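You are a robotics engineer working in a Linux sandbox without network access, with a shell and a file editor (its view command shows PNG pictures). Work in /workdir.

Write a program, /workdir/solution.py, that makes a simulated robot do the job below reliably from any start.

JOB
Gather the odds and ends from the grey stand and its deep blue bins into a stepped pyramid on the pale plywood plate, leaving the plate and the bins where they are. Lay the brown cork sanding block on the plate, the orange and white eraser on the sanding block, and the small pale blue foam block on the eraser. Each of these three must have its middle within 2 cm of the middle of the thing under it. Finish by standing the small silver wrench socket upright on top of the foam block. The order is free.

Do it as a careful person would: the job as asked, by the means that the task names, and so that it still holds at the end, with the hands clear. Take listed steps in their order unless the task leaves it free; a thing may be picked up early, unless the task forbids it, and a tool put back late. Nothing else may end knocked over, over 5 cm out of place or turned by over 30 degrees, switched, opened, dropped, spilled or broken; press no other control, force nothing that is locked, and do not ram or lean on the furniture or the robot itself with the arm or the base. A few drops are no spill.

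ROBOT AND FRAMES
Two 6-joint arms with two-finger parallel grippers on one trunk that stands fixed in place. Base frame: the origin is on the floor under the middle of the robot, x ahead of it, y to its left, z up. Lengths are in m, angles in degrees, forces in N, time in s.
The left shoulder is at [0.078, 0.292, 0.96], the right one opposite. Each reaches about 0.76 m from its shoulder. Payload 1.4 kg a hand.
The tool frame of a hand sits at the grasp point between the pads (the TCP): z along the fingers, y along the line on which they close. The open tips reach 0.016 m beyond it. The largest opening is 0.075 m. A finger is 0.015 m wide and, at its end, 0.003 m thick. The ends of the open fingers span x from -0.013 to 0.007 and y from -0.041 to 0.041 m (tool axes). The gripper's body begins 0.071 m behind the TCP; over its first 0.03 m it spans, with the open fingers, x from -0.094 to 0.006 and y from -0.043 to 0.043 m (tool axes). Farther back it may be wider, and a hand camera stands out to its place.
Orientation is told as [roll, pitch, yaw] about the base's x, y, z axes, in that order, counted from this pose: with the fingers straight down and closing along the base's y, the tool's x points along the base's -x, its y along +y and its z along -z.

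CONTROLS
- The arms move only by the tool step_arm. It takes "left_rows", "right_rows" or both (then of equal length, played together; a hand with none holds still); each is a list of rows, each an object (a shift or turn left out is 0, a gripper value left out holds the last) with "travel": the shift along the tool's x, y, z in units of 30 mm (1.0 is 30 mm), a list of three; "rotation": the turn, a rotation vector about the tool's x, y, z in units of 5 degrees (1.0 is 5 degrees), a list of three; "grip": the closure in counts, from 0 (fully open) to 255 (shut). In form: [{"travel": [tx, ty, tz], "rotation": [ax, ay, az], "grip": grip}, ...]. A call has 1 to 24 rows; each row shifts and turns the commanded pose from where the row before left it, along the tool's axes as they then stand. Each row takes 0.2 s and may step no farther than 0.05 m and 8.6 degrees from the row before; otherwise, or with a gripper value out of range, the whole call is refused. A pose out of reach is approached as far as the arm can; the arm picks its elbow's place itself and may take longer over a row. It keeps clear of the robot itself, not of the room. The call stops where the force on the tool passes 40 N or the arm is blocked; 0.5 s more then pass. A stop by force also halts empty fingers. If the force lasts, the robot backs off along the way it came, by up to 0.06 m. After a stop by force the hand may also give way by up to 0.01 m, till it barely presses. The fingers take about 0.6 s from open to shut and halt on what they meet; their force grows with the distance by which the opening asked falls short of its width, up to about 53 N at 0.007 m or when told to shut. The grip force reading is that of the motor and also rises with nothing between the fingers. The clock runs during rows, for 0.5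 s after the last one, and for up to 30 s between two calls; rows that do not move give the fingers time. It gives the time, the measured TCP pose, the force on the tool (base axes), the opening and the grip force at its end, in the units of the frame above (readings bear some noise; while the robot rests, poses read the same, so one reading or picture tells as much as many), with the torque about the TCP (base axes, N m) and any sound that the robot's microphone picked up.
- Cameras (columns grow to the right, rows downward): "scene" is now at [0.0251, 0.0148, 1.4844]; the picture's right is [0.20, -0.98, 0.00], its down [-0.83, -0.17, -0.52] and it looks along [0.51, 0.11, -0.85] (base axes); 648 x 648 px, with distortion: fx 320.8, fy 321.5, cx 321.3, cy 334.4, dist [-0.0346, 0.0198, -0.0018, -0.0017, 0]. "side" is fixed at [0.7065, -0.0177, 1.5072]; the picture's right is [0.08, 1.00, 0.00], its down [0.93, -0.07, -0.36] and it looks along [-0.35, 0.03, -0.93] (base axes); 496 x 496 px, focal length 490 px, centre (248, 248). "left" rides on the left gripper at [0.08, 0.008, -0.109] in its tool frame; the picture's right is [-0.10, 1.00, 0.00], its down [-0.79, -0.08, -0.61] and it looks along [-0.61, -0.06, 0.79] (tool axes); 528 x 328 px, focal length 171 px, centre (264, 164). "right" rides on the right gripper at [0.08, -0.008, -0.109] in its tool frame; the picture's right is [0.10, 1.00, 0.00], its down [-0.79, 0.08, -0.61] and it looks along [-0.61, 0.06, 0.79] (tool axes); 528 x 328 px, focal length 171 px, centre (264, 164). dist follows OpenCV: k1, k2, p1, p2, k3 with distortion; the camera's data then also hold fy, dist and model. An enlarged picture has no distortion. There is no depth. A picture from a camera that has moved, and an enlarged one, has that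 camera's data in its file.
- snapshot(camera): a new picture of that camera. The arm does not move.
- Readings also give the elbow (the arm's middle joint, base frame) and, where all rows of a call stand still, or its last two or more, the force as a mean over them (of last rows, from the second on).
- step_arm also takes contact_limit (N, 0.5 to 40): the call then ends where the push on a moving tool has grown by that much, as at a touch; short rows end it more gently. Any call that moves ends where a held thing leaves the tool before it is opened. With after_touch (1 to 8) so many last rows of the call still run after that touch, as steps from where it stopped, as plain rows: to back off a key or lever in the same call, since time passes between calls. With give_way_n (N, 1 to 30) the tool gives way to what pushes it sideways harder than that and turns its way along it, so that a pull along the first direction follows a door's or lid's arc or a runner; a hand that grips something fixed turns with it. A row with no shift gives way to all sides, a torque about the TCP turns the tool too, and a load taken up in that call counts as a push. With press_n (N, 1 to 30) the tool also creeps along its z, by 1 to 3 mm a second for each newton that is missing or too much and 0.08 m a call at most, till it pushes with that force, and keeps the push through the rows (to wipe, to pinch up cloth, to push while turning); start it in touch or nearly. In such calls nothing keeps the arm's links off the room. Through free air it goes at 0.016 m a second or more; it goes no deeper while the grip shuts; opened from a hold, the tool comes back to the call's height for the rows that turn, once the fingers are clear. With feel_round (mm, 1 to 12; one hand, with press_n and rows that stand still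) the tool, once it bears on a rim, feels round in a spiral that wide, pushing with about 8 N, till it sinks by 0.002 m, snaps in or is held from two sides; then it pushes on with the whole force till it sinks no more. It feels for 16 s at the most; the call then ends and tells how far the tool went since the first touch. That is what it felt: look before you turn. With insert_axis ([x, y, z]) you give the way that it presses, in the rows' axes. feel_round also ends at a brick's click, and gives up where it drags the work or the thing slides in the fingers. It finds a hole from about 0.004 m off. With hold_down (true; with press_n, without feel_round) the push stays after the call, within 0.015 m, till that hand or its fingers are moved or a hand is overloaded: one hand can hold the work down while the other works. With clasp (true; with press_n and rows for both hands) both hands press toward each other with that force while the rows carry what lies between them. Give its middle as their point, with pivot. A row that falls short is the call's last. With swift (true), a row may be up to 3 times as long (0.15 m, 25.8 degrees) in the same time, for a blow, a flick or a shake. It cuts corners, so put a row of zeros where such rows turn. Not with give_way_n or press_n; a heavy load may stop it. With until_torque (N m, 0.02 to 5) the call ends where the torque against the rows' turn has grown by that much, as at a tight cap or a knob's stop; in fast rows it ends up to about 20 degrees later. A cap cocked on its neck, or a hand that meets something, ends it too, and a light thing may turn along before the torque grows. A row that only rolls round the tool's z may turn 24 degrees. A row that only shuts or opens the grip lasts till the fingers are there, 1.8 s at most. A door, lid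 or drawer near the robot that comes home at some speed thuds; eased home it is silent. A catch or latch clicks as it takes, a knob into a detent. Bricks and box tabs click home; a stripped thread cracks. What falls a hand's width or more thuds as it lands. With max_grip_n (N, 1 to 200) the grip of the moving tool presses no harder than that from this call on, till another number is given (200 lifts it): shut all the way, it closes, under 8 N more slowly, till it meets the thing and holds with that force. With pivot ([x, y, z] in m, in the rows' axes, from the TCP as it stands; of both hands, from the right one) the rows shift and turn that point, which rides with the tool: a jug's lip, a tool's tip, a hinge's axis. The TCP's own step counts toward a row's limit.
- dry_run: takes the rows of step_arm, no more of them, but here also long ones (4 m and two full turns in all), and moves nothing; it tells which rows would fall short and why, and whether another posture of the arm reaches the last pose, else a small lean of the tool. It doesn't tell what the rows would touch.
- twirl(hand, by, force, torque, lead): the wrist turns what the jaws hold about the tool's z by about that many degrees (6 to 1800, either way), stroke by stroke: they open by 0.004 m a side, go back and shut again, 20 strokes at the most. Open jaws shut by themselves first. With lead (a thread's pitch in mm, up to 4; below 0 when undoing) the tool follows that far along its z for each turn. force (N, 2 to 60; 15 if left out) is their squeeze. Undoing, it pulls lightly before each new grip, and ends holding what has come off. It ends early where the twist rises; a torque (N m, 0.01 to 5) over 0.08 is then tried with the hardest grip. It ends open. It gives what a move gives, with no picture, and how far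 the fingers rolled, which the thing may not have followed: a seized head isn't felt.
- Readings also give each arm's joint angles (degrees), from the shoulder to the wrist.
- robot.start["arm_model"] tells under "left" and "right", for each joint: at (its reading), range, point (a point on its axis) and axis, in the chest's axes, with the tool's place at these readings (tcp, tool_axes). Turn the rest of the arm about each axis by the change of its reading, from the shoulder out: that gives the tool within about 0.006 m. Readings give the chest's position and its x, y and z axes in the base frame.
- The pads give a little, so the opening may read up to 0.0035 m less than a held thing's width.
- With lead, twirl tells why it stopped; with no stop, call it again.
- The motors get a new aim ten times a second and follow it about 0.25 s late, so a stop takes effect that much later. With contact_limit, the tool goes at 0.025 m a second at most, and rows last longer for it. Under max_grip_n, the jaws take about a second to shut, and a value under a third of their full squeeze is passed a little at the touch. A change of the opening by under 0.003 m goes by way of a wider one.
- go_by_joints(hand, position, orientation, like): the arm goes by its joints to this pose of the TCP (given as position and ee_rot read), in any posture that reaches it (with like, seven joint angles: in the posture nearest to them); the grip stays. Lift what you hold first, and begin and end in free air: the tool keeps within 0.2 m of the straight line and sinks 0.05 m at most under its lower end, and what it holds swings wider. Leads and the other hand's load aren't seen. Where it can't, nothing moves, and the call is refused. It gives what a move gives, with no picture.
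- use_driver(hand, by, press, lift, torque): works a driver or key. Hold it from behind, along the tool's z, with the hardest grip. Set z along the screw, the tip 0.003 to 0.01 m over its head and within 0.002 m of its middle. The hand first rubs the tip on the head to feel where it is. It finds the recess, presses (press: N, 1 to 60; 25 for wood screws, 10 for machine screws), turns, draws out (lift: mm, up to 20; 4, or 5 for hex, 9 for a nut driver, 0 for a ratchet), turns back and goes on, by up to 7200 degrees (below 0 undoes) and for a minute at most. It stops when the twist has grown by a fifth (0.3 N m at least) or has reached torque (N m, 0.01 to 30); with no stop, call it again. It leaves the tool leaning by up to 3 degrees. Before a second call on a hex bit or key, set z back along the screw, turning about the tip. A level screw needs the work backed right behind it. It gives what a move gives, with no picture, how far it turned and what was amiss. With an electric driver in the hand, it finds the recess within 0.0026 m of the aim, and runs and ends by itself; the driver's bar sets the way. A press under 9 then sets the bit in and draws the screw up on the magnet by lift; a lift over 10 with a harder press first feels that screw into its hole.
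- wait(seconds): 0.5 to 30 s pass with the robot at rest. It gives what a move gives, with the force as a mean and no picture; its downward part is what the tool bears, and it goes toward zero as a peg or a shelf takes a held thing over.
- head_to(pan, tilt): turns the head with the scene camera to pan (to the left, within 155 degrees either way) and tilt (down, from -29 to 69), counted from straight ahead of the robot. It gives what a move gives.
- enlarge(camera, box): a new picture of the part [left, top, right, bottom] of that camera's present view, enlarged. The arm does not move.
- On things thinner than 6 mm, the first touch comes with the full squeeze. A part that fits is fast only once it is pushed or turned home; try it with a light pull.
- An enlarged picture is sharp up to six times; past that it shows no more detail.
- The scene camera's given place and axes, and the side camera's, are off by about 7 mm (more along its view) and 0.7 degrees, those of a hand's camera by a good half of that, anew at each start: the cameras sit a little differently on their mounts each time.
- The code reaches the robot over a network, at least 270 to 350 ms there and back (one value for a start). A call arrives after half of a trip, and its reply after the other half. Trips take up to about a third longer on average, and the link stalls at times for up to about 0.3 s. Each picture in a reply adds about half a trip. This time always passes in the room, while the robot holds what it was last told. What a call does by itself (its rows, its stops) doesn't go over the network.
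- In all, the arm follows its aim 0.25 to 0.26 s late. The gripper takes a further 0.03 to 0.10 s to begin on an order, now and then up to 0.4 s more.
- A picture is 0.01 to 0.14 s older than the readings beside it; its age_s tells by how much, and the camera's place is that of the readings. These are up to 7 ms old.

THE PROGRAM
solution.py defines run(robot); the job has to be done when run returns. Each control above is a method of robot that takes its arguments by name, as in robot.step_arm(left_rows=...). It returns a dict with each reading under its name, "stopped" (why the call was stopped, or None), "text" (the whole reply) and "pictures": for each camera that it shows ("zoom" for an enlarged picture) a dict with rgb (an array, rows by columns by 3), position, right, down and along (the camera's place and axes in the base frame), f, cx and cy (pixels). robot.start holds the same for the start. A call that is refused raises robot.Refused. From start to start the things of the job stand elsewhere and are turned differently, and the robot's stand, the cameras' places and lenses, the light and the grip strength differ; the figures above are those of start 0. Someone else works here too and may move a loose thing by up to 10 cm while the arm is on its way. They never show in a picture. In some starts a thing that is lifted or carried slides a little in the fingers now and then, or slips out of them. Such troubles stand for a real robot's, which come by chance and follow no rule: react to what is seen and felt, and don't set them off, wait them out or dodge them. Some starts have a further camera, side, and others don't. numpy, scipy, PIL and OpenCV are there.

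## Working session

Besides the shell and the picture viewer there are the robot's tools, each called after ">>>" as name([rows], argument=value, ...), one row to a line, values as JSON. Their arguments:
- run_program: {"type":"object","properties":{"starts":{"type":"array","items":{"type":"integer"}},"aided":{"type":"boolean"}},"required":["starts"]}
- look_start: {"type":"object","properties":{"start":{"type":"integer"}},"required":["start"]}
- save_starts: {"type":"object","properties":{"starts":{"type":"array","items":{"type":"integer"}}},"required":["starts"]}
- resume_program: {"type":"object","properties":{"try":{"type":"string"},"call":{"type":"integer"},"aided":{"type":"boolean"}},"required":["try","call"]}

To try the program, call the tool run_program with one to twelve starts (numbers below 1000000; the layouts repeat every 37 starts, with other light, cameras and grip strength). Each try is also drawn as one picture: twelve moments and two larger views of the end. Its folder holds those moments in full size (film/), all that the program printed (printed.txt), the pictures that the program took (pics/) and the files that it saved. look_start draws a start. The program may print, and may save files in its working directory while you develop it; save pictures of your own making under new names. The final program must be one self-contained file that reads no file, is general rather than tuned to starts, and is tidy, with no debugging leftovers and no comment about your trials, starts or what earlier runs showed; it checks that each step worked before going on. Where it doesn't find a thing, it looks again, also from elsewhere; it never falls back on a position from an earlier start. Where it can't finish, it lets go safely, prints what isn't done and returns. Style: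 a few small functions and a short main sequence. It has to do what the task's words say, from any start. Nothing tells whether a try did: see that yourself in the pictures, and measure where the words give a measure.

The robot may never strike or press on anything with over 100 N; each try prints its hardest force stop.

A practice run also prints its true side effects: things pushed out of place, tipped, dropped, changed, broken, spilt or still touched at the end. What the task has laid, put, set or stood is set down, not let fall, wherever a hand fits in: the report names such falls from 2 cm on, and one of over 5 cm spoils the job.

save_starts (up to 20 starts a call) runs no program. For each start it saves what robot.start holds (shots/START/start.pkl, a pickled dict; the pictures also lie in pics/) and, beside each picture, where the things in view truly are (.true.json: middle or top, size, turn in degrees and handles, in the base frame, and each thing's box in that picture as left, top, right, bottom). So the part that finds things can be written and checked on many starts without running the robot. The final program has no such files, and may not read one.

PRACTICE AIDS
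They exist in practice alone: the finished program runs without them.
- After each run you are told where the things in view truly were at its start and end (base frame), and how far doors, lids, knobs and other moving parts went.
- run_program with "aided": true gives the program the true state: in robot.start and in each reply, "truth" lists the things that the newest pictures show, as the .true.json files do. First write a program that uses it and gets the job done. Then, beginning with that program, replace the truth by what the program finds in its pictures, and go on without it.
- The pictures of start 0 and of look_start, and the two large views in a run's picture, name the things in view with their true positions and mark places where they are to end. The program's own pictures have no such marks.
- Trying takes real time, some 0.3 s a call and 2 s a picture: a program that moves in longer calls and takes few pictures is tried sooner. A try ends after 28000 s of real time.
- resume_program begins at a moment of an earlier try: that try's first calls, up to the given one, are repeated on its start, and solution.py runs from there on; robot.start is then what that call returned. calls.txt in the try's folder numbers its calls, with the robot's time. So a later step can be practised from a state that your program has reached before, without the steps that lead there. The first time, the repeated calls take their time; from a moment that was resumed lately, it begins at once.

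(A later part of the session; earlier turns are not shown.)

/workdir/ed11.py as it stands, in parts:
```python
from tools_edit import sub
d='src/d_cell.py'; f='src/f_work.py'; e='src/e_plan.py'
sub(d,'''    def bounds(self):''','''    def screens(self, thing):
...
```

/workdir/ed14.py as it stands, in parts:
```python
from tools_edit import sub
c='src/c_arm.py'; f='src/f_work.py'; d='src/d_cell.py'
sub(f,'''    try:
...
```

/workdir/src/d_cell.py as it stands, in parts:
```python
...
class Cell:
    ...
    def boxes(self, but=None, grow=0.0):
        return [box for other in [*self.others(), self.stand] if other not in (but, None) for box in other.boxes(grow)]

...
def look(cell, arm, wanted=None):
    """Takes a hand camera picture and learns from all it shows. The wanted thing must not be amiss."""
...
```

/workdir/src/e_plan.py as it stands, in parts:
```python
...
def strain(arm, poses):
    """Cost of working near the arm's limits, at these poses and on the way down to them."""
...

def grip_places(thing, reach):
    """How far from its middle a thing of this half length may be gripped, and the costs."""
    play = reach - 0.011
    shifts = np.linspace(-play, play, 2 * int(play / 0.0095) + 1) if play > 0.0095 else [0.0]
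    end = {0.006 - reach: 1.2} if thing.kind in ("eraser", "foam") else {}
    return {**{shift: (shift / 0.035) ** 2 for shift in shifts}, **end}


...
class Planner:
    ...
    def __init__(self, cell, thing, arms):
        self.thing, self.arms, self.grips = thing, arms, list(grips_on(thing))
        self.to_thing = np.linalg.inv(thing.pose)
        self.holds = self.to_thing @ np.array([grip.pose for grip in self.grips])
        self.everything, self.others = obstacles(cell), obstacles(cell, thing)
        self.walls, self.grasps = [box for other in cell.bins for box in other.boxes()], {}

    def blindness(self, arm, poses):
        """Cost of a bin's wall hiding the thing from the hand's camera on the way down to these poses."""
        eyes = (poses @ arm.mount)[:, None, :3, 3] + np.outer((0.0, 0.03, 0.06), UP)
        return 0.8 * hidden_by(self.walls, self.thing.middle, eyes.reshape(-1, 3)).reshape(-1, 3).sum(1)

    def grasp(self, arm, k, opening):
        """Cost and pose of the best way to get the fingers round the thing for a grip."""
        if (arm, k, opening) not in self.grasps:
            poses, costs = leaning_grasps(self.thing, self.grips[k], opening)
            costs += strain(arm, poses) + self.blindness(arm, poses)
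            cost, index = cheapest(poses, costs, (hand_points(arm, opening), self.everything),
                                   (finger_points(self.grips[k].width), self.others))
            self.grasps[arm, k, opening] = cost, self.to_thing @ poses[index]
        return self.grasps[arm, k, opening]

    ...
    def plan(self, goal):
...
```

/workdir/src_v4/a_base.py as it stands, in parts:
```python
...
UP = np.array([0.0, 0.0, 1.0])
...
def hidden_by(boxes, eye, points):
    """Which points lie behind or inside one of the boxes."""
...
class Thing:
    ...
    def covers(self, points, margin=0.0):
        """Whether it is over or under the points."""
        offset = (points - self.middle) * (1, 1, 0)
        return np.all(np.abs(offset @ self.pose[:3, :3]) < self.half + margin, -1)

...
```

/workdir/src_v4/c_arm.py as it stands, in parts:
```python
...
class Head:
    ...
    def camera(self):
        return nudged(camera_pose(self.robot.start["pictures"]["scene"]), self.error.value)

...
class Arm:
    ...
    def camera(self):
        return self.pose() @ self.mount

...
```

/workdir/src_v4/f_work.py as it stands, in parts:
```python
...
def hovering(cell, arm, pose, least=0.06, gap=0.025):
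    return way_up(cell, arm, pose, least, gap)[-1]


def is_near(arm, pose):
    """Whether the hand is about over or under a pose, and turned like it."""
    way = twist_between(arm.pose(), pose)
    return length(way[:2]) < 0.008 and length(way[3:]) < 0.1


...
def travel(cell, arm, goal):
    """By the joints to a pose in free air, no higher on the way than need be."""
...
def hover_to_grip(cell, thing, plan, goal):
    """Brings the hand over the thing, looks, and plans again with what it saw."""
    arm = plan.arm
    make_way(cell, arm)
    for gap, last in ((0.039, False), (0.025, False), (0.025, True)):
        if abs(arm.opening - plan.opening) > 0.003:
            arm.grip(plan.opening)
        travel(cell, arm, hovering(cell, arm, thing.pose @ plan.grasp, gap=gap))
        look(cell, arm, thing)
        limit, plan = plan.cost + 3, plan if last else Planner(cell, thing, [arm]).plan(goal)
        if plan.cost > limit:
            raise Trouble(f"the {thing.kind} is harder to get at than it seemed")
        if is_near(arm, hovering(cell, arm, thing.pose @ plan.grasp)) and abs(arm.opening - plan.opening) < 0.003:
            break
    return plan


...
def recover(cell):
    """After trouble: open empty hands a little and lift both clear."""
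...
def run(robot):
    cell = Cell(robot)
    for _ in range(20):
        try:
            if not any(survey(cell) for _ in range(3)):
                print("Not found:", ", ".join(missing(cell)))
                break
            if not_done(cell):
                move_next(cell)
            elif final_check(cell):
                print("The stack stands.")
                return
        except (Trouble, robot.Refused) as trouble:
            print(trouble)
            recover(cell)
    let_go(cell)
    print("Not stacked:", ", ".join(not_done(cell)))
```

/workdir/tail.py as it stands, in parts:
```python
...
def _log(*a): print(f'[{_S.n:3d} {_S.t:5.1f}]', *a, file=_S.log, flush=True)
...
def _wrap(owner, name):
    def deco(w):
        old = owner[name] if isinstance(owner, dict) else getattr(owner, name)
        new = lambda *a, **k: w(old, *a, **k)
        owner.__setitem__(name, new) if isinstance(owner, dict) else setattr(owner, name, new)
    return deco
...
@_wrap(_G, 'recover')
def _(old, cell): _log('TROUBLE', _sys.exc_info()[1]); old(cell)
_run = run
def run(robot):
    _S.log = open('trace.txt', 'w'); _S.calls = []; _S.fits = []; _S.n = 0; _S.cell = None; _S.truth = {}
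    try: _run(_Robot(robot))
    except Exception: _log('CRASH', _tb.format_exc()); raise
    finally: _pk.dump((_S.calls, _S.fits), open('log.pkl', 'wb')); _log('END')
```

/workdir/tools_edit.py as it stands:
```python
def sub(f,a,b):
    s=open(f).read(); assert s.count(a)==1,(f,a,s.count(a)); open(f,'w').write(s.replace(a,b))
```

```bash
cd /workdir && cat > /tmp/e.py <<'EOF'
from tools_edit import sub
sub('src/e_plan.py', '''        self.walls, self.grasps = [box for other in cell.bins for box in other.boxes()], {}

    def blindness(self, arm, poses):
        """Cost of a bin's wall hiding the thing from the hand's camera on the way down to these poses."""
        eyes = (poses @ arm.mount)[:, None, :3, 3] + np.outer((0.0, 0.03, 0.06), UP)
        return 0.8 * hidden_by(self.walls, self.thing.middle, eyes.reshape(-1, 3)).reshape(-1, 3).sum(1)

''', '''        self.cell, self.grasps = cell, {}

''')
sub('src/e_plan.py', '''costs += strain(arm, poses) + self.blindness(arm, poses)''', '''costs += strain(arm, poses) + (blind_way(self.cell, arm, self.thing, poses) / 0.11) ** 2''')
sub('src/e_plan.py', '''def grip_places(''', '''def blind_way(cell, arm, thing, poses):
    """How much of the way down to these poses a bin's wall hides the thing from the hand's camera."""
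    walls = [box for other in cell.bins if other.covers(thing.middle, 0.1) for box in other.boxes()]
    eyes = (poses @ arm.mount)[..., None, :3, 3] + np.outer(np.arange(0.01, 0.16, 0.02), UP)
    return 0.02 * hidden_by(walls, thing.middle, eyes.reshape(-1, 3)).reshape(eyes.shape[:-1]).sum(-1)


def grip_places(''')
sub('src/f_work.py', '''        travel(cell, arm, hovering(cell, arm, thing.pose @ plan.grasp, gap=gap))
        look(cell, arm, thing)
''', '''        least = np.clip(blind_way(cell, arm, thing, thing.pose @ plan.grasp) + 0.02, 0.06, 0.15)
        travel(cell, arm, hovering(cell, arm, thing.pose @ plan.grasp, least, gap))
        look(cell, arm, thing)
''')
sub('src/f_work.py', '''if is_near(arm, hovering(cell, arm, thing.pose @ plan.grasp)) and''', '''if is_near(arm, hovering(cell, arm, thing.pose @ plan.grasp, least)) and''')
EOF
python /tmp/e.py
python t14.py 0 1 2 3 4 5 6 7 8 9 10 11 12 13 14 15 16 17 18 > /tmp/p1a.txt 2>&1 &
python t14.py 19 20 21 22 23 24 25 26 27 28 29 30 31 32 33 34 35 36 44 > /tmp/p1b.txt 2>&1; wait
cat /tmp/p1a.txt /tmp/p1b.txt
```

```text
0 b:r 1.2 w75 y-0 p44 r3 s11 | e:r 1.6 w52 y4 p12 r6 s24 | f:l 2.0 w65 y-90 p32 r0 s3 | s:r 0.0 w48 y-0 p4 r0 s4 7
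1 b:r 1.2 w75 y-0 p40 r3 s11 | e:l 1.3 w52 y-0 p8 r0 s24 | f:l 1.6 w49 y-86 p20 r6 s3 | s:r 0.4 w48 y-0 p16 r0 s3 8
2 b:r 0.9 w75 y-0 p40 r0 s11 | e:l 2.3 w52 y-0 p16 r0 s24 | f:l 1.5 w49 y-86 p24 r3 s3 | s:r 0.2 w48 y-60 p4 r0 s4 10
3 b:l 0.9 w75 y-0 p40 r0 s0 | e:l 1.1 w52 y-0 p8 r0 s24 | f:l 0.4 w65 y90 p-8 r0 s4 | s:r 0.0 w48 y0 p0 r0 s4 6
4 b:l 2.0 w75 y-0 p52 r0 s20 | e:l 2.4 w75 y-90 p28 r0 s4 | f:l 1.0 w65 y-90 p28 r0 s3 | s:r 0.0 w48 y0 p4 r0 s4 7
5 b:l 1.3 w75 y-0 p36 r-3 s1 | e:l 1.3 w52 y-0 p8 r0 s24 | f:l 0.3 w65 y90 p-4 r0 s4 | s:r 0.0 w48 y0 p4 r0 s4 5
6 b:r 0.2 w75 y-0 p12 r0 s3 | e:l 1.1 w52 y-0 p8 r0 s24 | f:l 0.5 w65 y90 p0 r0 s4 | s:r 0.0 w48 y0 p0 r0 s4 5
7 b:r 0.3 w75 y-45 p0 r0 s4 | e:r 1.3 w52 y-45 p8 r0 s24 | f:r 2.8 w49 y45 p12 r-6 s3 | s:r 0.1 w48 y-45 p0 r0 s4 15
8 b:r 1.2 w75 y-0 p44 r3 s11 | e:l 1.1 w52 y-0 p8 r0 s24 | f:l 0.4 w65 y90 p-4 r0 s4 | s:r 0.6 w48 y0 p20 r0 s3 6
9 b:l 1.6 w75 y-0 p48 r0 s10 | e:l 1.2 w52 y-0 p8 r0 s24 | f:l 1.5 w49 y-86 p12 r6 s3 | s:l 0.6 w48 y75 p-4 r-6 s4 13
10 b:l 1.0 w75 y-0 p36 r0 s1 | e:l 1.2 w52 y-0 p8 r0 s24 | f:l 1.6 w49 y90 p8 r-6 s4 | s:r 0.9 w48 y0 p20 r0 s3 9
11 b:r 5.4 w75 y8 p45 r12 s22 | e:l 2.3 w75 y-90 p32 r0 s5 | f:l 2.3 w49 y-86 p28 r6 s3 | s:r 0.1 w48 y-15 p4 r0 s4 14
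12 b:l 1.5 w75 y-0 p48 r0 s1 | e:l 2.2 w75 y-90 p28 r0 s4 | f:l 0.7 w65 y-90 p32 r0 s3 | s:r 0.2 w48 y0 p-4 r0 s4 7
13 b:r 1.3 w75 y-0 p20 r0 s14 | e:l 1.0 w52 y-0 p8 r0 s24 | f:l 0.4 w65 y90 p0 r0 s4 | s:l 0.1 w48 y-0 p4 r0 s4 5
14 b:r 1.3 w75 y-0 p40 r0 s22 | e:l 1.0 w52 y-0 p8 r0 s24 | f:l 0.5 w65 y-90 p12 r0 s3 | s:r 0.1 w48 y-15 p4 r0 s4 7
15 b:r 1.1 w75 y-0 p16 r3 s19 | e:l 1.1 w52 y-0 p8 r0 s24 | f:l 0.5 w65 y90 p-4 r0 s4 | s:r 0.0 w48 y0 p0 r0 s4 6
16 b:l 0.7 w75 y-0 p20 r0 s14 | e:l 1.4 w52 y-0 p8 r0 s24 | f:l 0.4 w65 y90 p-4 r0 s4 | s:r 0.0 w48 y0 p0 r0 s4 7
17 b:r 4.2 w75 y4 p52 r3 s42 | e:l 1.4 w52 y-0 p12 r0 s24 | f:l 0.4 w65 y-90 p20 r0 s3 | s:r 1.0 w48 y15 p24 r0 s2 12
18 b:r 1.5 w75 y-0 p44 r0 s11 | e:l 1.1 w52 y-0 p8 r0 s24 | f:l 0.4 w65 y90 p0 r0 s4 | s:r 0.0 w48 y-0 p0 r0 s4 6
19 b:r 1.8 w75 y-0 p48 r3 s21 | e:l 1.8 w52 y-0 p12 r0 s24 | f:l 0.5 w65 y-90 p16 r0 s3 | s:r 0.3 w48 y-0 p-4 r0 s4 8
20 b:l 1.9 w75 y-0 p48 r-3 s21 | e:l 1.2 w52 y-0 p8 r0 s24 | f:l 0.5 w65 y-90 p20 r0 s3 | s:r 0.0 w48 y0 p4 r0 s4 7
21 b:r 0.3 w75 y-0 p24 r0 s2 | e:l 1.1 w52 y-0 p8 r0 s24 | f:l 0.5 w65 y90 p0 r0 s4 | s:r 0.0 w48 y0 p0 r0 s4 6
22 b:r 1.3 w75 y-0 p40 r3 s11 | e:l 1.2 w52 y-0 p8 r0 s24 | f:l 0.3 w65 y90 p-4 r0 s4 | s:r 0.0 w48 y0 p0 r0 s4 7
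23 b:r 1.0 w75 y-0 p40 r3 s11 | e:l 1.1 w52 y-0 p8 r0 s24 | f:l 0.5 w65 y-90 p12 r0 s3 | s:r 0.1 w48 y-0 p8 r0 s3 7
24 b:l 3.6 w75 y-4 p52 r6 s46 | e:l 1.1 w52 y-0 p8 r0 s24 | f:l 0.5 w65 y90 p-4 r0 s4 | s:r 0.4 w48 y0 p16 r0 s3 11
25 b:r 1.2 w75 y-45 p36 r0 s12 | e:r 1.3 w52 y-45 p8 r0 s24 | f:r 3.8 w65 y45 p16 r-3 s3 | s:r 0.0 w48 y-0 p0 r0 s4 16
26 b:r 1.1 w75 y-0 p40 r0 s11 | e:l 2.1 w75 y-90 p24 r0 s4 | f:l 0.5 w65 y-90 p24 r0 s3 | s:r 0.1 w48 y0 p4 r0 s4 11
27 b:r 1.7 w75 y-0 p48 r3 s21 | e:l 3.0 w75 y-90 p32 r0 s5 | f:l 1.4 w65 y-90 p32 r0 s3 | s:r 0.0 w48 y-0 p4 r0 s4 10
28 b:r 2.1 w75 y-0 p48 r3 s21 | e:l 1.1 w52 y-0 p8 r0 s24 | f:l 0.4 w65 y-90 p12 r0 s3 | s:r 0.7 w48 y-0 p20 r0 s3 6
29 b:r 0.4 w75 y-0 p12 r0 s14 | e:l 1.1 w52 y-0 p8 r0 s24 | f:l 0.5 w65 y-90 p12 r0 s3 | s:r 0.0 w48 y0 p0 r0 s4 7
30 b:l 2.2 w75 y-0 p48 r0 s21 | e:l 1.2 w52 y-0 p8 r0 s24 | f:l 0.3 w65 y90 p0 r0 s4 | s:r 0.7 w48 y-0 p20 r0 s3 6
31 b:l 1.1 w75 y-0 p40 r-3 s11 | e:l 1.1 w52 y-0 p8 r0 s24 | f:l 0.4 w65 y90 p-4 r0 s4 | s:r 0.9 w48 y-0 p24 r0 s2 7
32 b:r 0.5 w75 y-0 p24 r3 s2 | e:r 1.1 w52 y-0 p8 r0 s24 | f:l 0.7 w65 y-90 p24 r0 s3 | s:r 0.2 w48 y0 p12 r0 s3 4
33 b:r 0.2 w75 y-0 p16 r0 s3 | e:l 1.1 w52 y-0 p8 r0 s24 | f:l 0.5 w65 y90 p-8 r0 s4 | s:r 0.0 w48 y0 p0 r0 s4 7
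34 b:l 1.4 w75 y-0 p44 r-3 s11 | e:l 1.1 w52 y-0 p8 r0 s24 | f:l 0.5 w65 y90 p0 r0 s4 | s:l 0.0 w48 y-0 p4 r0 s4 6
35 b:r 3.3 w75 y4 p56 r6 s14 | e:l 1.1 w52 y-0 p8 r0 s24 | f:l 0.5 w65 y-90 p12 r0 s3 | s:r 0.0 w48 y-0 p0 r0 s4 12
36 b:r 3.2 w75 y4 p48 r6 s43 | e:l 1.0 w52 y-0 p8 r0 s24 | f:l 1.0 w49 y90 p-4 r-3 s4 | s:r 0.4 w48 y-90 p0 r3 s4 12
44 b:r 0.3 w75 y-45 p0 r0 s4 | e:r 1.3 w52 y-45 p8 r0 s24 | f:r 2.3 w49 y45 p12 r-6 s3 | s:r 0.1 w48 y-45 p0 r0 s4 11
```

```bash
cd /workdir && grep -n "blind_way\|SEATS\|doubt_posture" src/*.py && (python t31.py block eraser > /tmp/a.txt 2>&1 & python t31.py foam socket > /tmp/b.txt 2>&1; wait; cat /tmp/a.txt /tmp/b.txt)
```

```text
src/d_cell.py:9:SEATS = [(0.0, 0.0, 0.0015, 0.04, 0.015, 0.13),  # not at all
src/d_cell.py:111:def doubt_posture(cell, arm, view, thing):
src/d_cell.py:231:    for slide, swing, play, sway, skew, bonus in SEATS:
src/d_cell.py:257:        doubt_posture(cell, arm, view, wanted)
src/e_plan.py:60:def blind_way(cell, arm, thing, poses):
src/e_plan.py:182:            costs += strain(arm, poses) + (blind_way(self.cell, arm, self.thing, poses) / 0.11) ** 2
src/f_work.py:107:        least = np.clip(blind_way(cell, arm, thing, thing.pose @ plan.grasp) + 0.02, 0.06, 0.15)
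block new      | still med[0.5 0.1 0.1] p90[1.1 0.3 0.2] max[1.9 0.4 0.4] | slid med[0.9 0.3 0.2] p90[1.6 4.2 4.3] max[2.9 7.9 8.3]
eraser new      | still med[0.4 0.4 0.4] p90[0.9 1.  0.8] max[1.8 1.5 1.6] | slid med[0.9 0.9 0.8] p90[2.5 3.7 4.3] max[ 4.3  5.2 12.2]
foam new      | still med[0.4 0.3 0.2] p90[1.2 0.9 0.7] max[2.7 2.  1.4] | slid med[1.2 1.6 3.9] p90[2.8 4.7 8.8] max[ 3.8  8.5 11. ]
socket new      | still med[0.3 0.4 0.2] p90[0.8 1.1 0.6] max[1.4 2.2 1.2] | slid med[2.  2.7 3.4] p90[3.4 5.  7.4] max[ 6.   8.1 11.9]
```

```bash
cd /workdir && python t39.py block eraser foam socket
```

```text
block 014_start18 23 F [ 1.9 -0.9  5.5] 0 0.98/0.72 0.99/0.72 0.80/0.25 0.91/0.36 0.63/0.48 0.97/0.72
block 014_start18 44   [ 0.7 -0.2 -3.8] 4 1.00/0.31 0.99/0.75 0.74/0.39 0.99/0.75 0.99/0.76 0.99/0.32
block 014_start18 163   [0.4 0.2 3.6] -5 0.88/0.58 0.88/0.64 0.76/0.33 0.90/0.49 0.84/0.55 0.89/0.61
block 014_start18 165   [-0.2 -0.2 -3.6] 5 0.94/0.67 0.94/0.67 0.74/0.39 0.95/0.67 0.96/0.74 0.96/0.73
block 014_start18 167   [ 0.  -0.2  4.6] -6 0.89/0.64 0.90/0.64 0.83/0.32 0.87/0.52 0.83/0.70 0.89/0.59
block 014_start21 31 F [-1.4  0.1 -3.6] 3 0.98/0.71 0.98/0.67 0.78/0.45 0.99/0.62 0.98/0.67 0.98/0.67
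block 017_start11 42 F [-0.6  7.6 -4.1] -1 0.81/0.31 0.80/0.35 0.69/0.29 0.81/0.46 0.68/0.40 0.92/0.63
block 020_start11 23 F [-0.2  7.4 -1.9] -1 0.78/0.29 0.79/0.45 0.69/0.34 0.80/0.46 0.71/0.38 0.93/0.62
block 021_start35 51 F [ 1.2 -0.3 -6.4] 9 0.85/0.46 0.91/0.55 0.80/0.44 0.84/0.45 0.89/0.66 0.96/0.67
eraser 014_start16 50 F [-2.6 -1.7 -3. ] 0 0.99/0.66 0.98/0.66 0.94/0.45 0.99/0.66 0.99/0.26 1.00/0.66
eraser 014_start16 54   [-3.1 -1.9 -2.7] 1 0.97/0.18 0.98/0.63 0.90/0.48 0.97/0.63 1.00/0.34 1.00/0.41
eraser 014_start22 79 F [ 0.2 -0.2 -4.8] 6 0.98/0.49 0.97/0.49 0.96/0.42 0.99/0.68 0.99/0.68 0.99/0.69
eraser 017_start20 51 F [-0.2  0.9 -6.2] 6 0.98/0.49 0.97/0.49 0.91/0.49 0.97/0.67 0.99/0.67 1.00/0.37
eraser 017_start20 55   [ 0.1 -0.7 -4.5] 7 0.95/0.49 0.93/0.49 0.92/0.26 0.96/0.68 0.98/0.68 1.00/0.31
eraser 021_start57 45 F [ -1.    5.1 -15. ] 27 0.00/0.00 0.30/0.37 0.26/0.43 0.28/0.20 0.32/0.44 0.98/0.69
foam 014_start17 68 F [ 0.9 -2.8  4.7] 1 1.00/0.66 1.00/0.66 1.00/0.17 1.00/0.15 0.99/0.27 1.00/0.66
foam 014_start22 103 F [6.1 4.1 5.7] 5 1.00/0.38 1.00/0.38 0.99/0.30 0.99/0.38 1.00/0.45 1.00/0.62
foam 014_start22 106   [-3.1 -2.  -1.9] -1 0.91/0.32 0.91/0.63 0.84/0.60 0.88/0.64 0.97/0.52 0.97/0.52
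foam 017_start11 203 F [ 0.7 -0.4 -5.5] 19 0.80/0.25 0.81/0.31 0.81/0.22 0.82/0.20 0.89/0.47 0.90/0.59
foam 017_start25 72 F [ 3.2 -4.4  6.5] 1 0.98/0.11 1.00/0.63 0.90/0.20 0.95/0.00 0.56/0.22 1.00/0.64
foam 020_start20 79 F [-4.9 -1.  -0.4] -0 1.00/0.44 1.00/0.69 1.00/0.16 0.99/0.45 1.00/0.28 1.00/0.69
foam 021_start11 77 F [3.5 0.1 5.8] 1 0.99/0.63 0.99/0.64 0.90/0.25 0.52/0.27 0.77/0.18 1.00/0.64
foam 021_start44 80 F [-0.1 -0.8  5. ] 2 0.00/0.00 0.00/0.00 0.82/0.14 0.93/0.34 0.93/0.25 1.00/0.64
socket 017_start20 96 F [ 2.7 -0.1  5.6] 1 0.93/0.52 0.80/0.66 0.84/0.28 0.67/0.56 0.48/0.27 0.91/0.48
ok
```

```bash
cd /workdir && cat > /tmp/e.py <<'EOF'
from tools_edit import sub
sub('src/f_work.py', '''        except (Trouble, robot.Refused) as trouble:
            print(trouble)
            recover(cell)
    let_go''', '''        except (Trouble, robot.Refused, ValueError) as trouble:
            print(trouble)
            recover(cell)
    let_go''')
sub('tail.py', '''def _(old, cell): _log('TROUBLE', _sys.exc_info()[1]); old(cell)''', '''def _(old, cell):
    _log('TROUBLE', _sys.exc_info()[1])
    if not isinstance(_sys.exc_info()[1], Trouble): _log('CRASH', _tb.format_exc())
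    old(cell)
@_wrap(Belief, 'loosen')
def _(old, b, part, covariance, keep=1.0):
    if _sys._getframe(2).f_code.co_name == 'doubt_posture': _log('   LOOSENED')
    old(b, part, covariance, keep)''')
EOF
python /tmp/e.py && ./build.sh && python -c "import solution" && cp -r src src_v5
```

```text
1920 solution.py
```

>>> run_program(starts=[72,81,38,39,40,41,42,45,46,47], aided=true)

```text
start 72: the program ran to its end; ended at 357 s after 164 calls; force stops 0; side effects: none; picture: runs/022_start72/film.png
truly, at the start (base frame, m): sanding block middle [0.671, -0.023, 0.615], turned 180.0 degrees; plywood hatch blank middle [0.413, -0.082, 0.606], turned 163.0 degrees; eraser middle [0.349, 0.15, 0.61], turned 180.0 degrees; foam offcut middle [0.519, 0.13, 0.615], turned 180.0 degrees; wrench socket middle [0.506, -0.241, 0.614], turned 175.0 degrees; tubing bin middle [0.349, 0.15, 0.662], turned 180.0 degrees; spares bin middle [0.519, 0.15, 0.662], turned 180.0 degrees; maroon dust sheet middle [0.296, 0.452, 0.67], its own corners [[0.617, 0.487, 0.369], [-0.012, 0.473, 0.392], [-0.036, 0.441, 0.469], [0.619, 0.422, 0.493]], 8% lying open; blue parts bin middle [0.748, 0.155, 0.637], turned -169.0 degrees; spanner middle [0.75, 0.14, 0.608], turned -92.0 degrees
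truly, at the end (base frame, m): sanding block middle [0.414, -0.088, 0.627], turned 153.0 degrees; plywood hatch blank middle [0.413, -0.082, 0.606], turned 163.0 degrees; eraser middle [0.413, -0.09, 0.648], turned 153.0 degrees; foam offcut middle [0.41, -0.091, 0.664], turned 121.0 degrees; wrench socket middle [0.408, -0.09, 0.689], turned 171.0 degrees
the right arm cannot reach there
the block is not where it was
the right arm stopped: held up
the block is not where it was
the foam is not where it was
The stack stands.

start 81: the program ran to its end; ended at 736 s after 332 calls; force stops 0; side effects: socket tipped; socket was dropped, not set down; picture: runs/022_start81/film.png
truly, at the start (base frame, m): sanding block middle [0.506, -0.472, 0.615], turned 135.0 degrees; plywood hatch blank middle [0.375, -0.268, 0.606], turned 121.0 degrees; eraser middle [0.489, -0.058, 0.61], turned 135.0 degrees; foam offcut middle [0.595, -0.192, 0.615], turned 135.0 degrees; wrench socket middle [0.309, -0.322, 0.614], turned -137.0 degrees; tubing bin middle [0.489, -0.058, 0.662], turned 135.0 degrees; maroon dust sheet middle [0.599, 0.18, 0.67], its own corners [[0.851, -0.027, 0.372], [0.395, 0.406, 0.382], [0.34, 0.4, 0.484], [0.806, -0.065, 0.492]], 7% lying open; spares bin middle [0.61, -0.178, 0.662], turned 135.0 degrees
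truly, at the end (base frame, m): sanding block middle [0.375, -0.268, 0.627], turned 122.0 degrees; plywood hatch blank middle [0.376, -0.268, 0.606], turned 121.0 degrees; eraser middle [0.376, -0.267, 0.648], turned 122.0 degrees; foam offcut middle [0.377, -0.266, 0.665], turned 109.0 degrees; wrench socket middle [0.285, -0.38, 0.614], turned -48.0 degrees
the fingers did not close on the foam
the right arm stopped: stopped in row 6 (right hand): the held thing left the tool; the commanded pose is now the measured one
the socket has slipped out of the fingers
the socket is not where it was
the socket is not where it was
the socket is not where it was
the right arm stopped: stopped in row 9 (right hand): the held thing left the tool; the commanded pose is now the measured one
the socket has slipped out of the fingers
no hand can take the socket where it belongs
no hand can take the socket where it belongs
Not found: socket
Not stacked: socket

start 38: the program ran to its end; ended at 159 s after 76 calls; force stops 0; side effects: eraser is still touched; picture: runs/022_start38/film.png
truly, at the start (base frame, m): sanding block middle [0.639, -0.024, 0.615], turned 180.0 degrees; plywood hatch blank middle [0.49, -0.001, 0.606], turned -93.0 degrees; eraser middle [0.437, 0.227, 0.61], turned 180.0 degrees; foam offcut middle [0.607, 0.207, 0.615], turned 180.0 degrees; wrench socket middle [0.585, -0.169, 0.614], turned 32.0 degrees; tubing bin middle [0.437, 0.227, 0.662], turned 180.0 degrees; spares bin middle [0.607, 0.227, 0.662], turned 180.0 degrees; maroon dust sheet middle [0.347, 0.501, 0.67], its own corners [[0.671, 0.532, 0.372], [0.042, 0.516, 0.382], [0.008, 0.474, 0.484], [0.666, 0.474, 0.492]], 7% lying open
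truly, at the end (base frame, m): sanding block middle [0.502, -0.023, 0.627], turned -94.0 degrees; plywood hatch blank middle [0.49, -0.001, 0.606], turned -93.0 degrees; eraser middle [0.491, 0.0, 0.689], turned -137.0 degrees; foam offcut middle [0.607, 0.207, 0.615], turned 180.0 degrees; wrench socket middle [0.585, -0.169, 0.614], turned 32.0 degrees; tubing bin middle [0.437, 0.227, 0.662], turned 180.0 degrees; spares bin middle [0.607, 0.227, 0.662], turned 180.0 degrees; spanner middle [0.838, 0.217, 0.608], turned -92.0 degrees; blue parts bin middle [0.836, 0.232, 0.637], turned -169.0 degrees
the right arm cannot reach there
the plate is not where it was
the plate is not where it was
there is no room to set the eraser down
there is no room to set the eraser down
there is no room to set the eraser down
there is no room to set the eraser down
there is no room to set the eraser down
there is no room to set the eraser down
there is no room to set the eraser down
there is no room to set the eraser down
there is no room to set the eraser down
there is no room to set the eraser down
there is no room to set the eraser down
there is no room to set the eraser down
there is no room to set the eraser down
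there is no room to set the eraser down
there is no room to set the eraser down
there is no room to set the eraser down
there is no room to set the eraser down
there is no room to set the eraser down
there is no room to set the eraser down
Not stacked: block, eraser, foam, socket

start 39: the program ran to its end; ended at 317 s after 149 calls; force stops 0; side effects: none; picture: runs/022_start39/film.png
truly, at the start (base frame, m): sanding block middle [0.672, -0.116, 0.615], turned 180.0 degrees; plywood hatch blank middle [0.491, -0.07, 0.606], turned 180.0 degrees; eraser middle [0.417, 0.15, 0.61], turned 180.0 degrees; foam offcut middle [0.587, 0.13, 0.615], turned 180.0 degrees; wrench socket middle [0.473, -0.144, 0.614], turned 142.0 degrees; tubing bin middle [0.417, 0.15, 0.662], turned 180.0 degrees; spares bin middle [0.587, 0.15, 0.662], turned 180.0 degrees; maroon dust sheet middle [0.296, 0.452, 0.67], its own corners [[0.617, 0.487, 0.369], [-0.013, 0.472, 0.392], [-0.036, 0.44, 0.468], [0.619, 0.422, 0.493]], 8% lying open
truly, at the end (base frame, m): sanding block middle [0.496, -0.07, 0.627], turned 180.0 degrees; plywood hatch blank middle [0.491, -0.07, 0.606], turned 180.0 degrees; eraser middle [0.496, -0.07, 0.648], turned 165.0 degrees; foam offcut middle [0.496, -0.069, 0.664], turned 177.0 degrees; wrench socket middle [0.499, -0.07, 0.689], turned 125.0 degrees; maroon dust sheet middle [0.296, 0.452, 0.67], its own corners [[0.617, 0.487, 0.369], [-0.013, 0.471, 0.392], [-0.037, 0.44, 0.469], [0.619, 0.422, 0.493]], 8% lying open
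the fingers did not close on the eraser
the eraser is not where it was
The stack stands.

start 40: the program ran to its end; ended at 259 s after 126 calls; force stops 0; side effects: none; picture: runs/022_start40/film.png
truly, at the start (base frame, m): sanding block middle [0.618, 0.018, 0.615], turned 180.0 degrees; plywood hatch blank middle [0.358, 0.033, 0.606], turned -146.0 degrees; eraser middle [0.387, 0.264, 0.61], turned 180.0 degrees; foam offcut middle [0.557, 0.244, 0.615], turned 180.0 degrees; wrench socket middle [0.443, -0.125, 0.614], turned -128.0 degrees; tubing bin middle [0.387, 0.264, 0.662], turned 180.0 degrees; spares bin middle [0.557, 0.264, 0.662], turned 180.0 degrees; maroon dust sheet middle [0.297, 0.501, 0.67], its own corners [[0.621, 0.532, 0.372], [-0.008, 0.516, 0.382], [-0.042, 0.474, 0.484], [0.616, 0.474, 0.492]], 7% lying open
truly, at the end (base frame, m): sanding block middle [0.364, 0.027, 0.627], turned -145.0 degrees; plywood hatch blank middle [0.358, 0.033, 0.606], turned -146.0 degrees; eraser middle [0.361, 0.028, 0.648], turned -146.0 degrees; foam offcut middle [0.36, 0.029, 0.664], turned 33.0 degrees; wrench socket middle [0.354, 0.029, 0.689], turned -115.0 degrees; tubing bin middle [0.387, 0.264, 0.662], turned 180.0 degrees
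The stack stands.

start 41: the program ran to its end; ended at 211 s after 111 calls; force stops 0; side effects: none; picture: runs/022_start41/film.png
truly, at the start (base frame, m): sanding block middle [0.696, 0.052, 0.615], turned 180.0 degrees; plywood hatch blank middle [0.496, -0.086, 0.606], turned 108.0 degrees; eraser middle [0.337, 0.254, 0.61], turned 180.0 degrees; foam offcut middle [0.507, 0.234, 0.615], turned 180.0 degrees; wrench socket middle [0.382, -0.022, 0.614], turned 92.0 degrees; tubing bin middle [0.337, 0.254, 0.662], turned 180.0 degrees; spares bin middle [0.507, 0.254, 0.662], turned 180.0 degrees; maroon dust sheet middle [0.247, 0.501, 0.67], its own corners [[0.571, 0.532, 0.372], [-0.058, 0.516, 0.382], [-0.092, 0.474, 0.484], [0.566, 0.474, 0.492]], 7% lying open; blue parts bin middle [0.736, 0.259, 0.637], turned -169.0 degrees; spanner middle [0.738, 0.244, 0.608], turned -92.0 degrees
truly, at the end (base frame, m): sanding block middle [0.5, -0.09, 0.627], turned 107.0 degrees; plywood hatch blank middle [0.496, -0.086, 0.606], turned 108.0 degrees; eraser middle [0.499, -0.091, 0.648], turned -88.0 degrees; foam offcut middle [0.503, -0.093, 0.664], turned -117.0 degrees; wrench socket middle [0.503, -0.093, 0.689], turned 98.0 degrees
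the left arm cannot reach there
The stack stands.

start 42: the program ran to its end; ended at 209 s after 111 calls; force stops 0; side effects: none; picture: runs/022_start42/film.png
truly, at the start (base frame, m): sanding block middle [0.615, 0.025, 0.615], turned -180.0 degrees; plywood hatch blank middle [0.435, 0.021, 0.606], turned -94.0 degrees; eraser middle [0.387, 0.256, 0.61], turned -180.0 degrees; foam offcut middle [0.557, 0.236, 0.615], turned -180.0 degrees; wrench socket middle [0.448, -0.108, 0.614], turned -88.0 degrees; tubing bin middle [0.387, 0.256, 0.662], turned -180.0 degrees; spares bin middle [0.557, 0.256, 0.662], turned -180.0 degrees; maroon dust sheet middle [0.296, 0.501, 0.67], its own corners [[0.621, 0.533, 0.372], [-0.008, 0.516, 0.382], [-0.043, 0.474, 0.484], [0.615, 0.474, 0.492]], 7% lying open; blue parts bin middle [0.786, 0.261, 0.637], turned -169.0 degrees; spanner middle [0.788, 0.246, 0.608], turned -92.0 degrees
truly, at the end (base frame, m): sanding block middle [0.436, 0.024, 0.627], turned -94.0 degrees; plywood hatch blank middle [0.435, 0.021, 0.606], turned -94.0 degrees; eraser middle [0.44, 0.021, 0.648], turned 86.0 degrees; foam offcut middle [0.44, 0.021, 0.664], turned -93.0 degrees; wrench socket middle [0.438, 0.021, 0.689], turned -107.0 degrees; tubing bin middle [0.387, 0.256, 0.662], turned -180.0 degrees
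The stack stands.

start 45: the program ran to its end; ended at 189 s after 103 calls; force stops 0; side effects: none; picture: runs/022_start45/film.png
truly, at the start (base frame, m): sanding block middle [0.648, -0.02, 0.615], turned 180.0 degrees; plywood hatch blank middle [0.476, 0.058, 0.606], turned -174.0 degrees; eraser middle [0.387, 0.258, 0.61], turned 180.0 degrees; foam offcut middle [0.557, 0.238, 0.615], turned 180.0 degrees; wrench socket middle [0.521, -0.058, 0.614], turned -128.0 degrees; tubing bin middle [0.387, 0.258, 0.662], turned 180.0 degrees; spares bin middle [0.557, 0.258, 0.662], turned 180.0 degrees; maroon dust sheet middle [0.297, 0.501, 0.67], its own corners [[0.621, 0.532, 0.372], [-0.008, 0.516, 0.382], [-0.042, 0.474, 0.484], [0.616, 0.474, 0.492]], 7% lying open
truly, at the end (base frame, m): sanding block middle [0.48, 0.061, 0.627], turned -175.0 degrees; plywood hatch blank middle [0.476, 0.058, 0.606], turned -174.0 degrees; eraser middle [0.481, 0.06, 0.648], turned -176.0 degrees; foam offcut middle [0.481, 0.06, 0.664], turned -176.0 degrees; wrench socket middle [0.483, 0.063, 0.689], turned -112.0 degrees; tubing bin middle [0.387, 0.258, 0.662], turned 180.0 degrees
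The stack stands.

start 46: the program ran to its end; ended at 191 s after 102 calls; force stops 0; side effects: none; picture: runs/022_start46/film.png
truly, at the start (base frame, m): sanding block middle [0.687, 0.093, 0.615], turned 180.0 degrees; plywood hatch blank middle [0.388, 0.068, 0.606], turned 106.0 degrees; eraser middle [0.437, 0.305, 0.61], turned 180.0 degrees; foam offcut middle [0.607, 0.285, 0.615], turned 180.0 degrees; wrench socket middle [0.534, 0.009, 0.614], turned -35.0 degrees; tubing bin middle [0.437, 0.305, 0.662], turned 180.0 degrees; maroon dust sheet middle [0.347, 0.501, 0.67], its own corners [[0.671, 0.532, 0.372], [0.042, 0.516, 0.382], [0.008, 0.474, 0.484], [0.666, 0.474, 0.492]], 7% lying open; spares bin middle [0.607, 0.305, 0.662], turned 180.0 degrees
truly, at the end (base frame, m): sanding block middle [0.391, 0.066, 0.627], turned 122.0 degrees; plywood hatch blank middle [0.388, 0.068, 0.606], turned 106.0 degrees; eraser middle [0.39, 0.064, 0.648], turned 122.0 degrees; foam offcut middle [0.387, 0.063, 0.664], turned -59.0 degrees; wrench socket middle [0.388, 0.062, 0.689], turned -52.0 degrees
The stack stands.

start 47: the program ran to its end; ended at 228 s after 120 calls; force stops 0; side effects: none; picture: runs/022_start47/film.png
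truly, at the start (base frame, m): sanding block middle [0.609, 0.027, 0.615], turned -180.0 degrees; plywood hatch blank middle [0.458, 0.102, 0.606], turned -109.0 degrees; eraser middle [0.437, 0.327, 0.61], turned -180.0 degrees; foam offcut middle [0.607, 0.307, 0.615], turned -180.0 degrees; wrench socket middle [0.5, -0.08, 0.614], turned 92.0 degrees; tubing bin middle [0.437, 0.327, 0.662], turned -180.0 degrees; maroon dust sheet middle [0.346, 0.501, 0.67], its own corners [[0.671, 0.533, 0.372], [0.042, 0.516, 0.382], [0.007, 0.474, 0.484], [0.665, 0.474, 0.492]], 7% lying open; spares bin middle [0.607, 0.327, 0.662], turned -180.0 degrees
truly, at the end (base frame, m): sanding block middle [0.456, 0.101, 0.627], turned -124.0 degrees; plywood hatch blank middle [0.458, 0.102, 0.606], turned -109.0 degrees; eraser middle [0.458, 0.097, 0.648], turned -124.0 degrees; foam offcut middle [0.456, 0.098, 0.664], turned 102.0 degrees; wrench socket middle [0.454, 0.096, 0.689], turned 101.0 degrees
the left arm stopped: stopped in row 6 (left hand): the held thing left the tool; the commanded pose is now the measured one
the eraser has slipped out of the fingers
The stack stands.
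```

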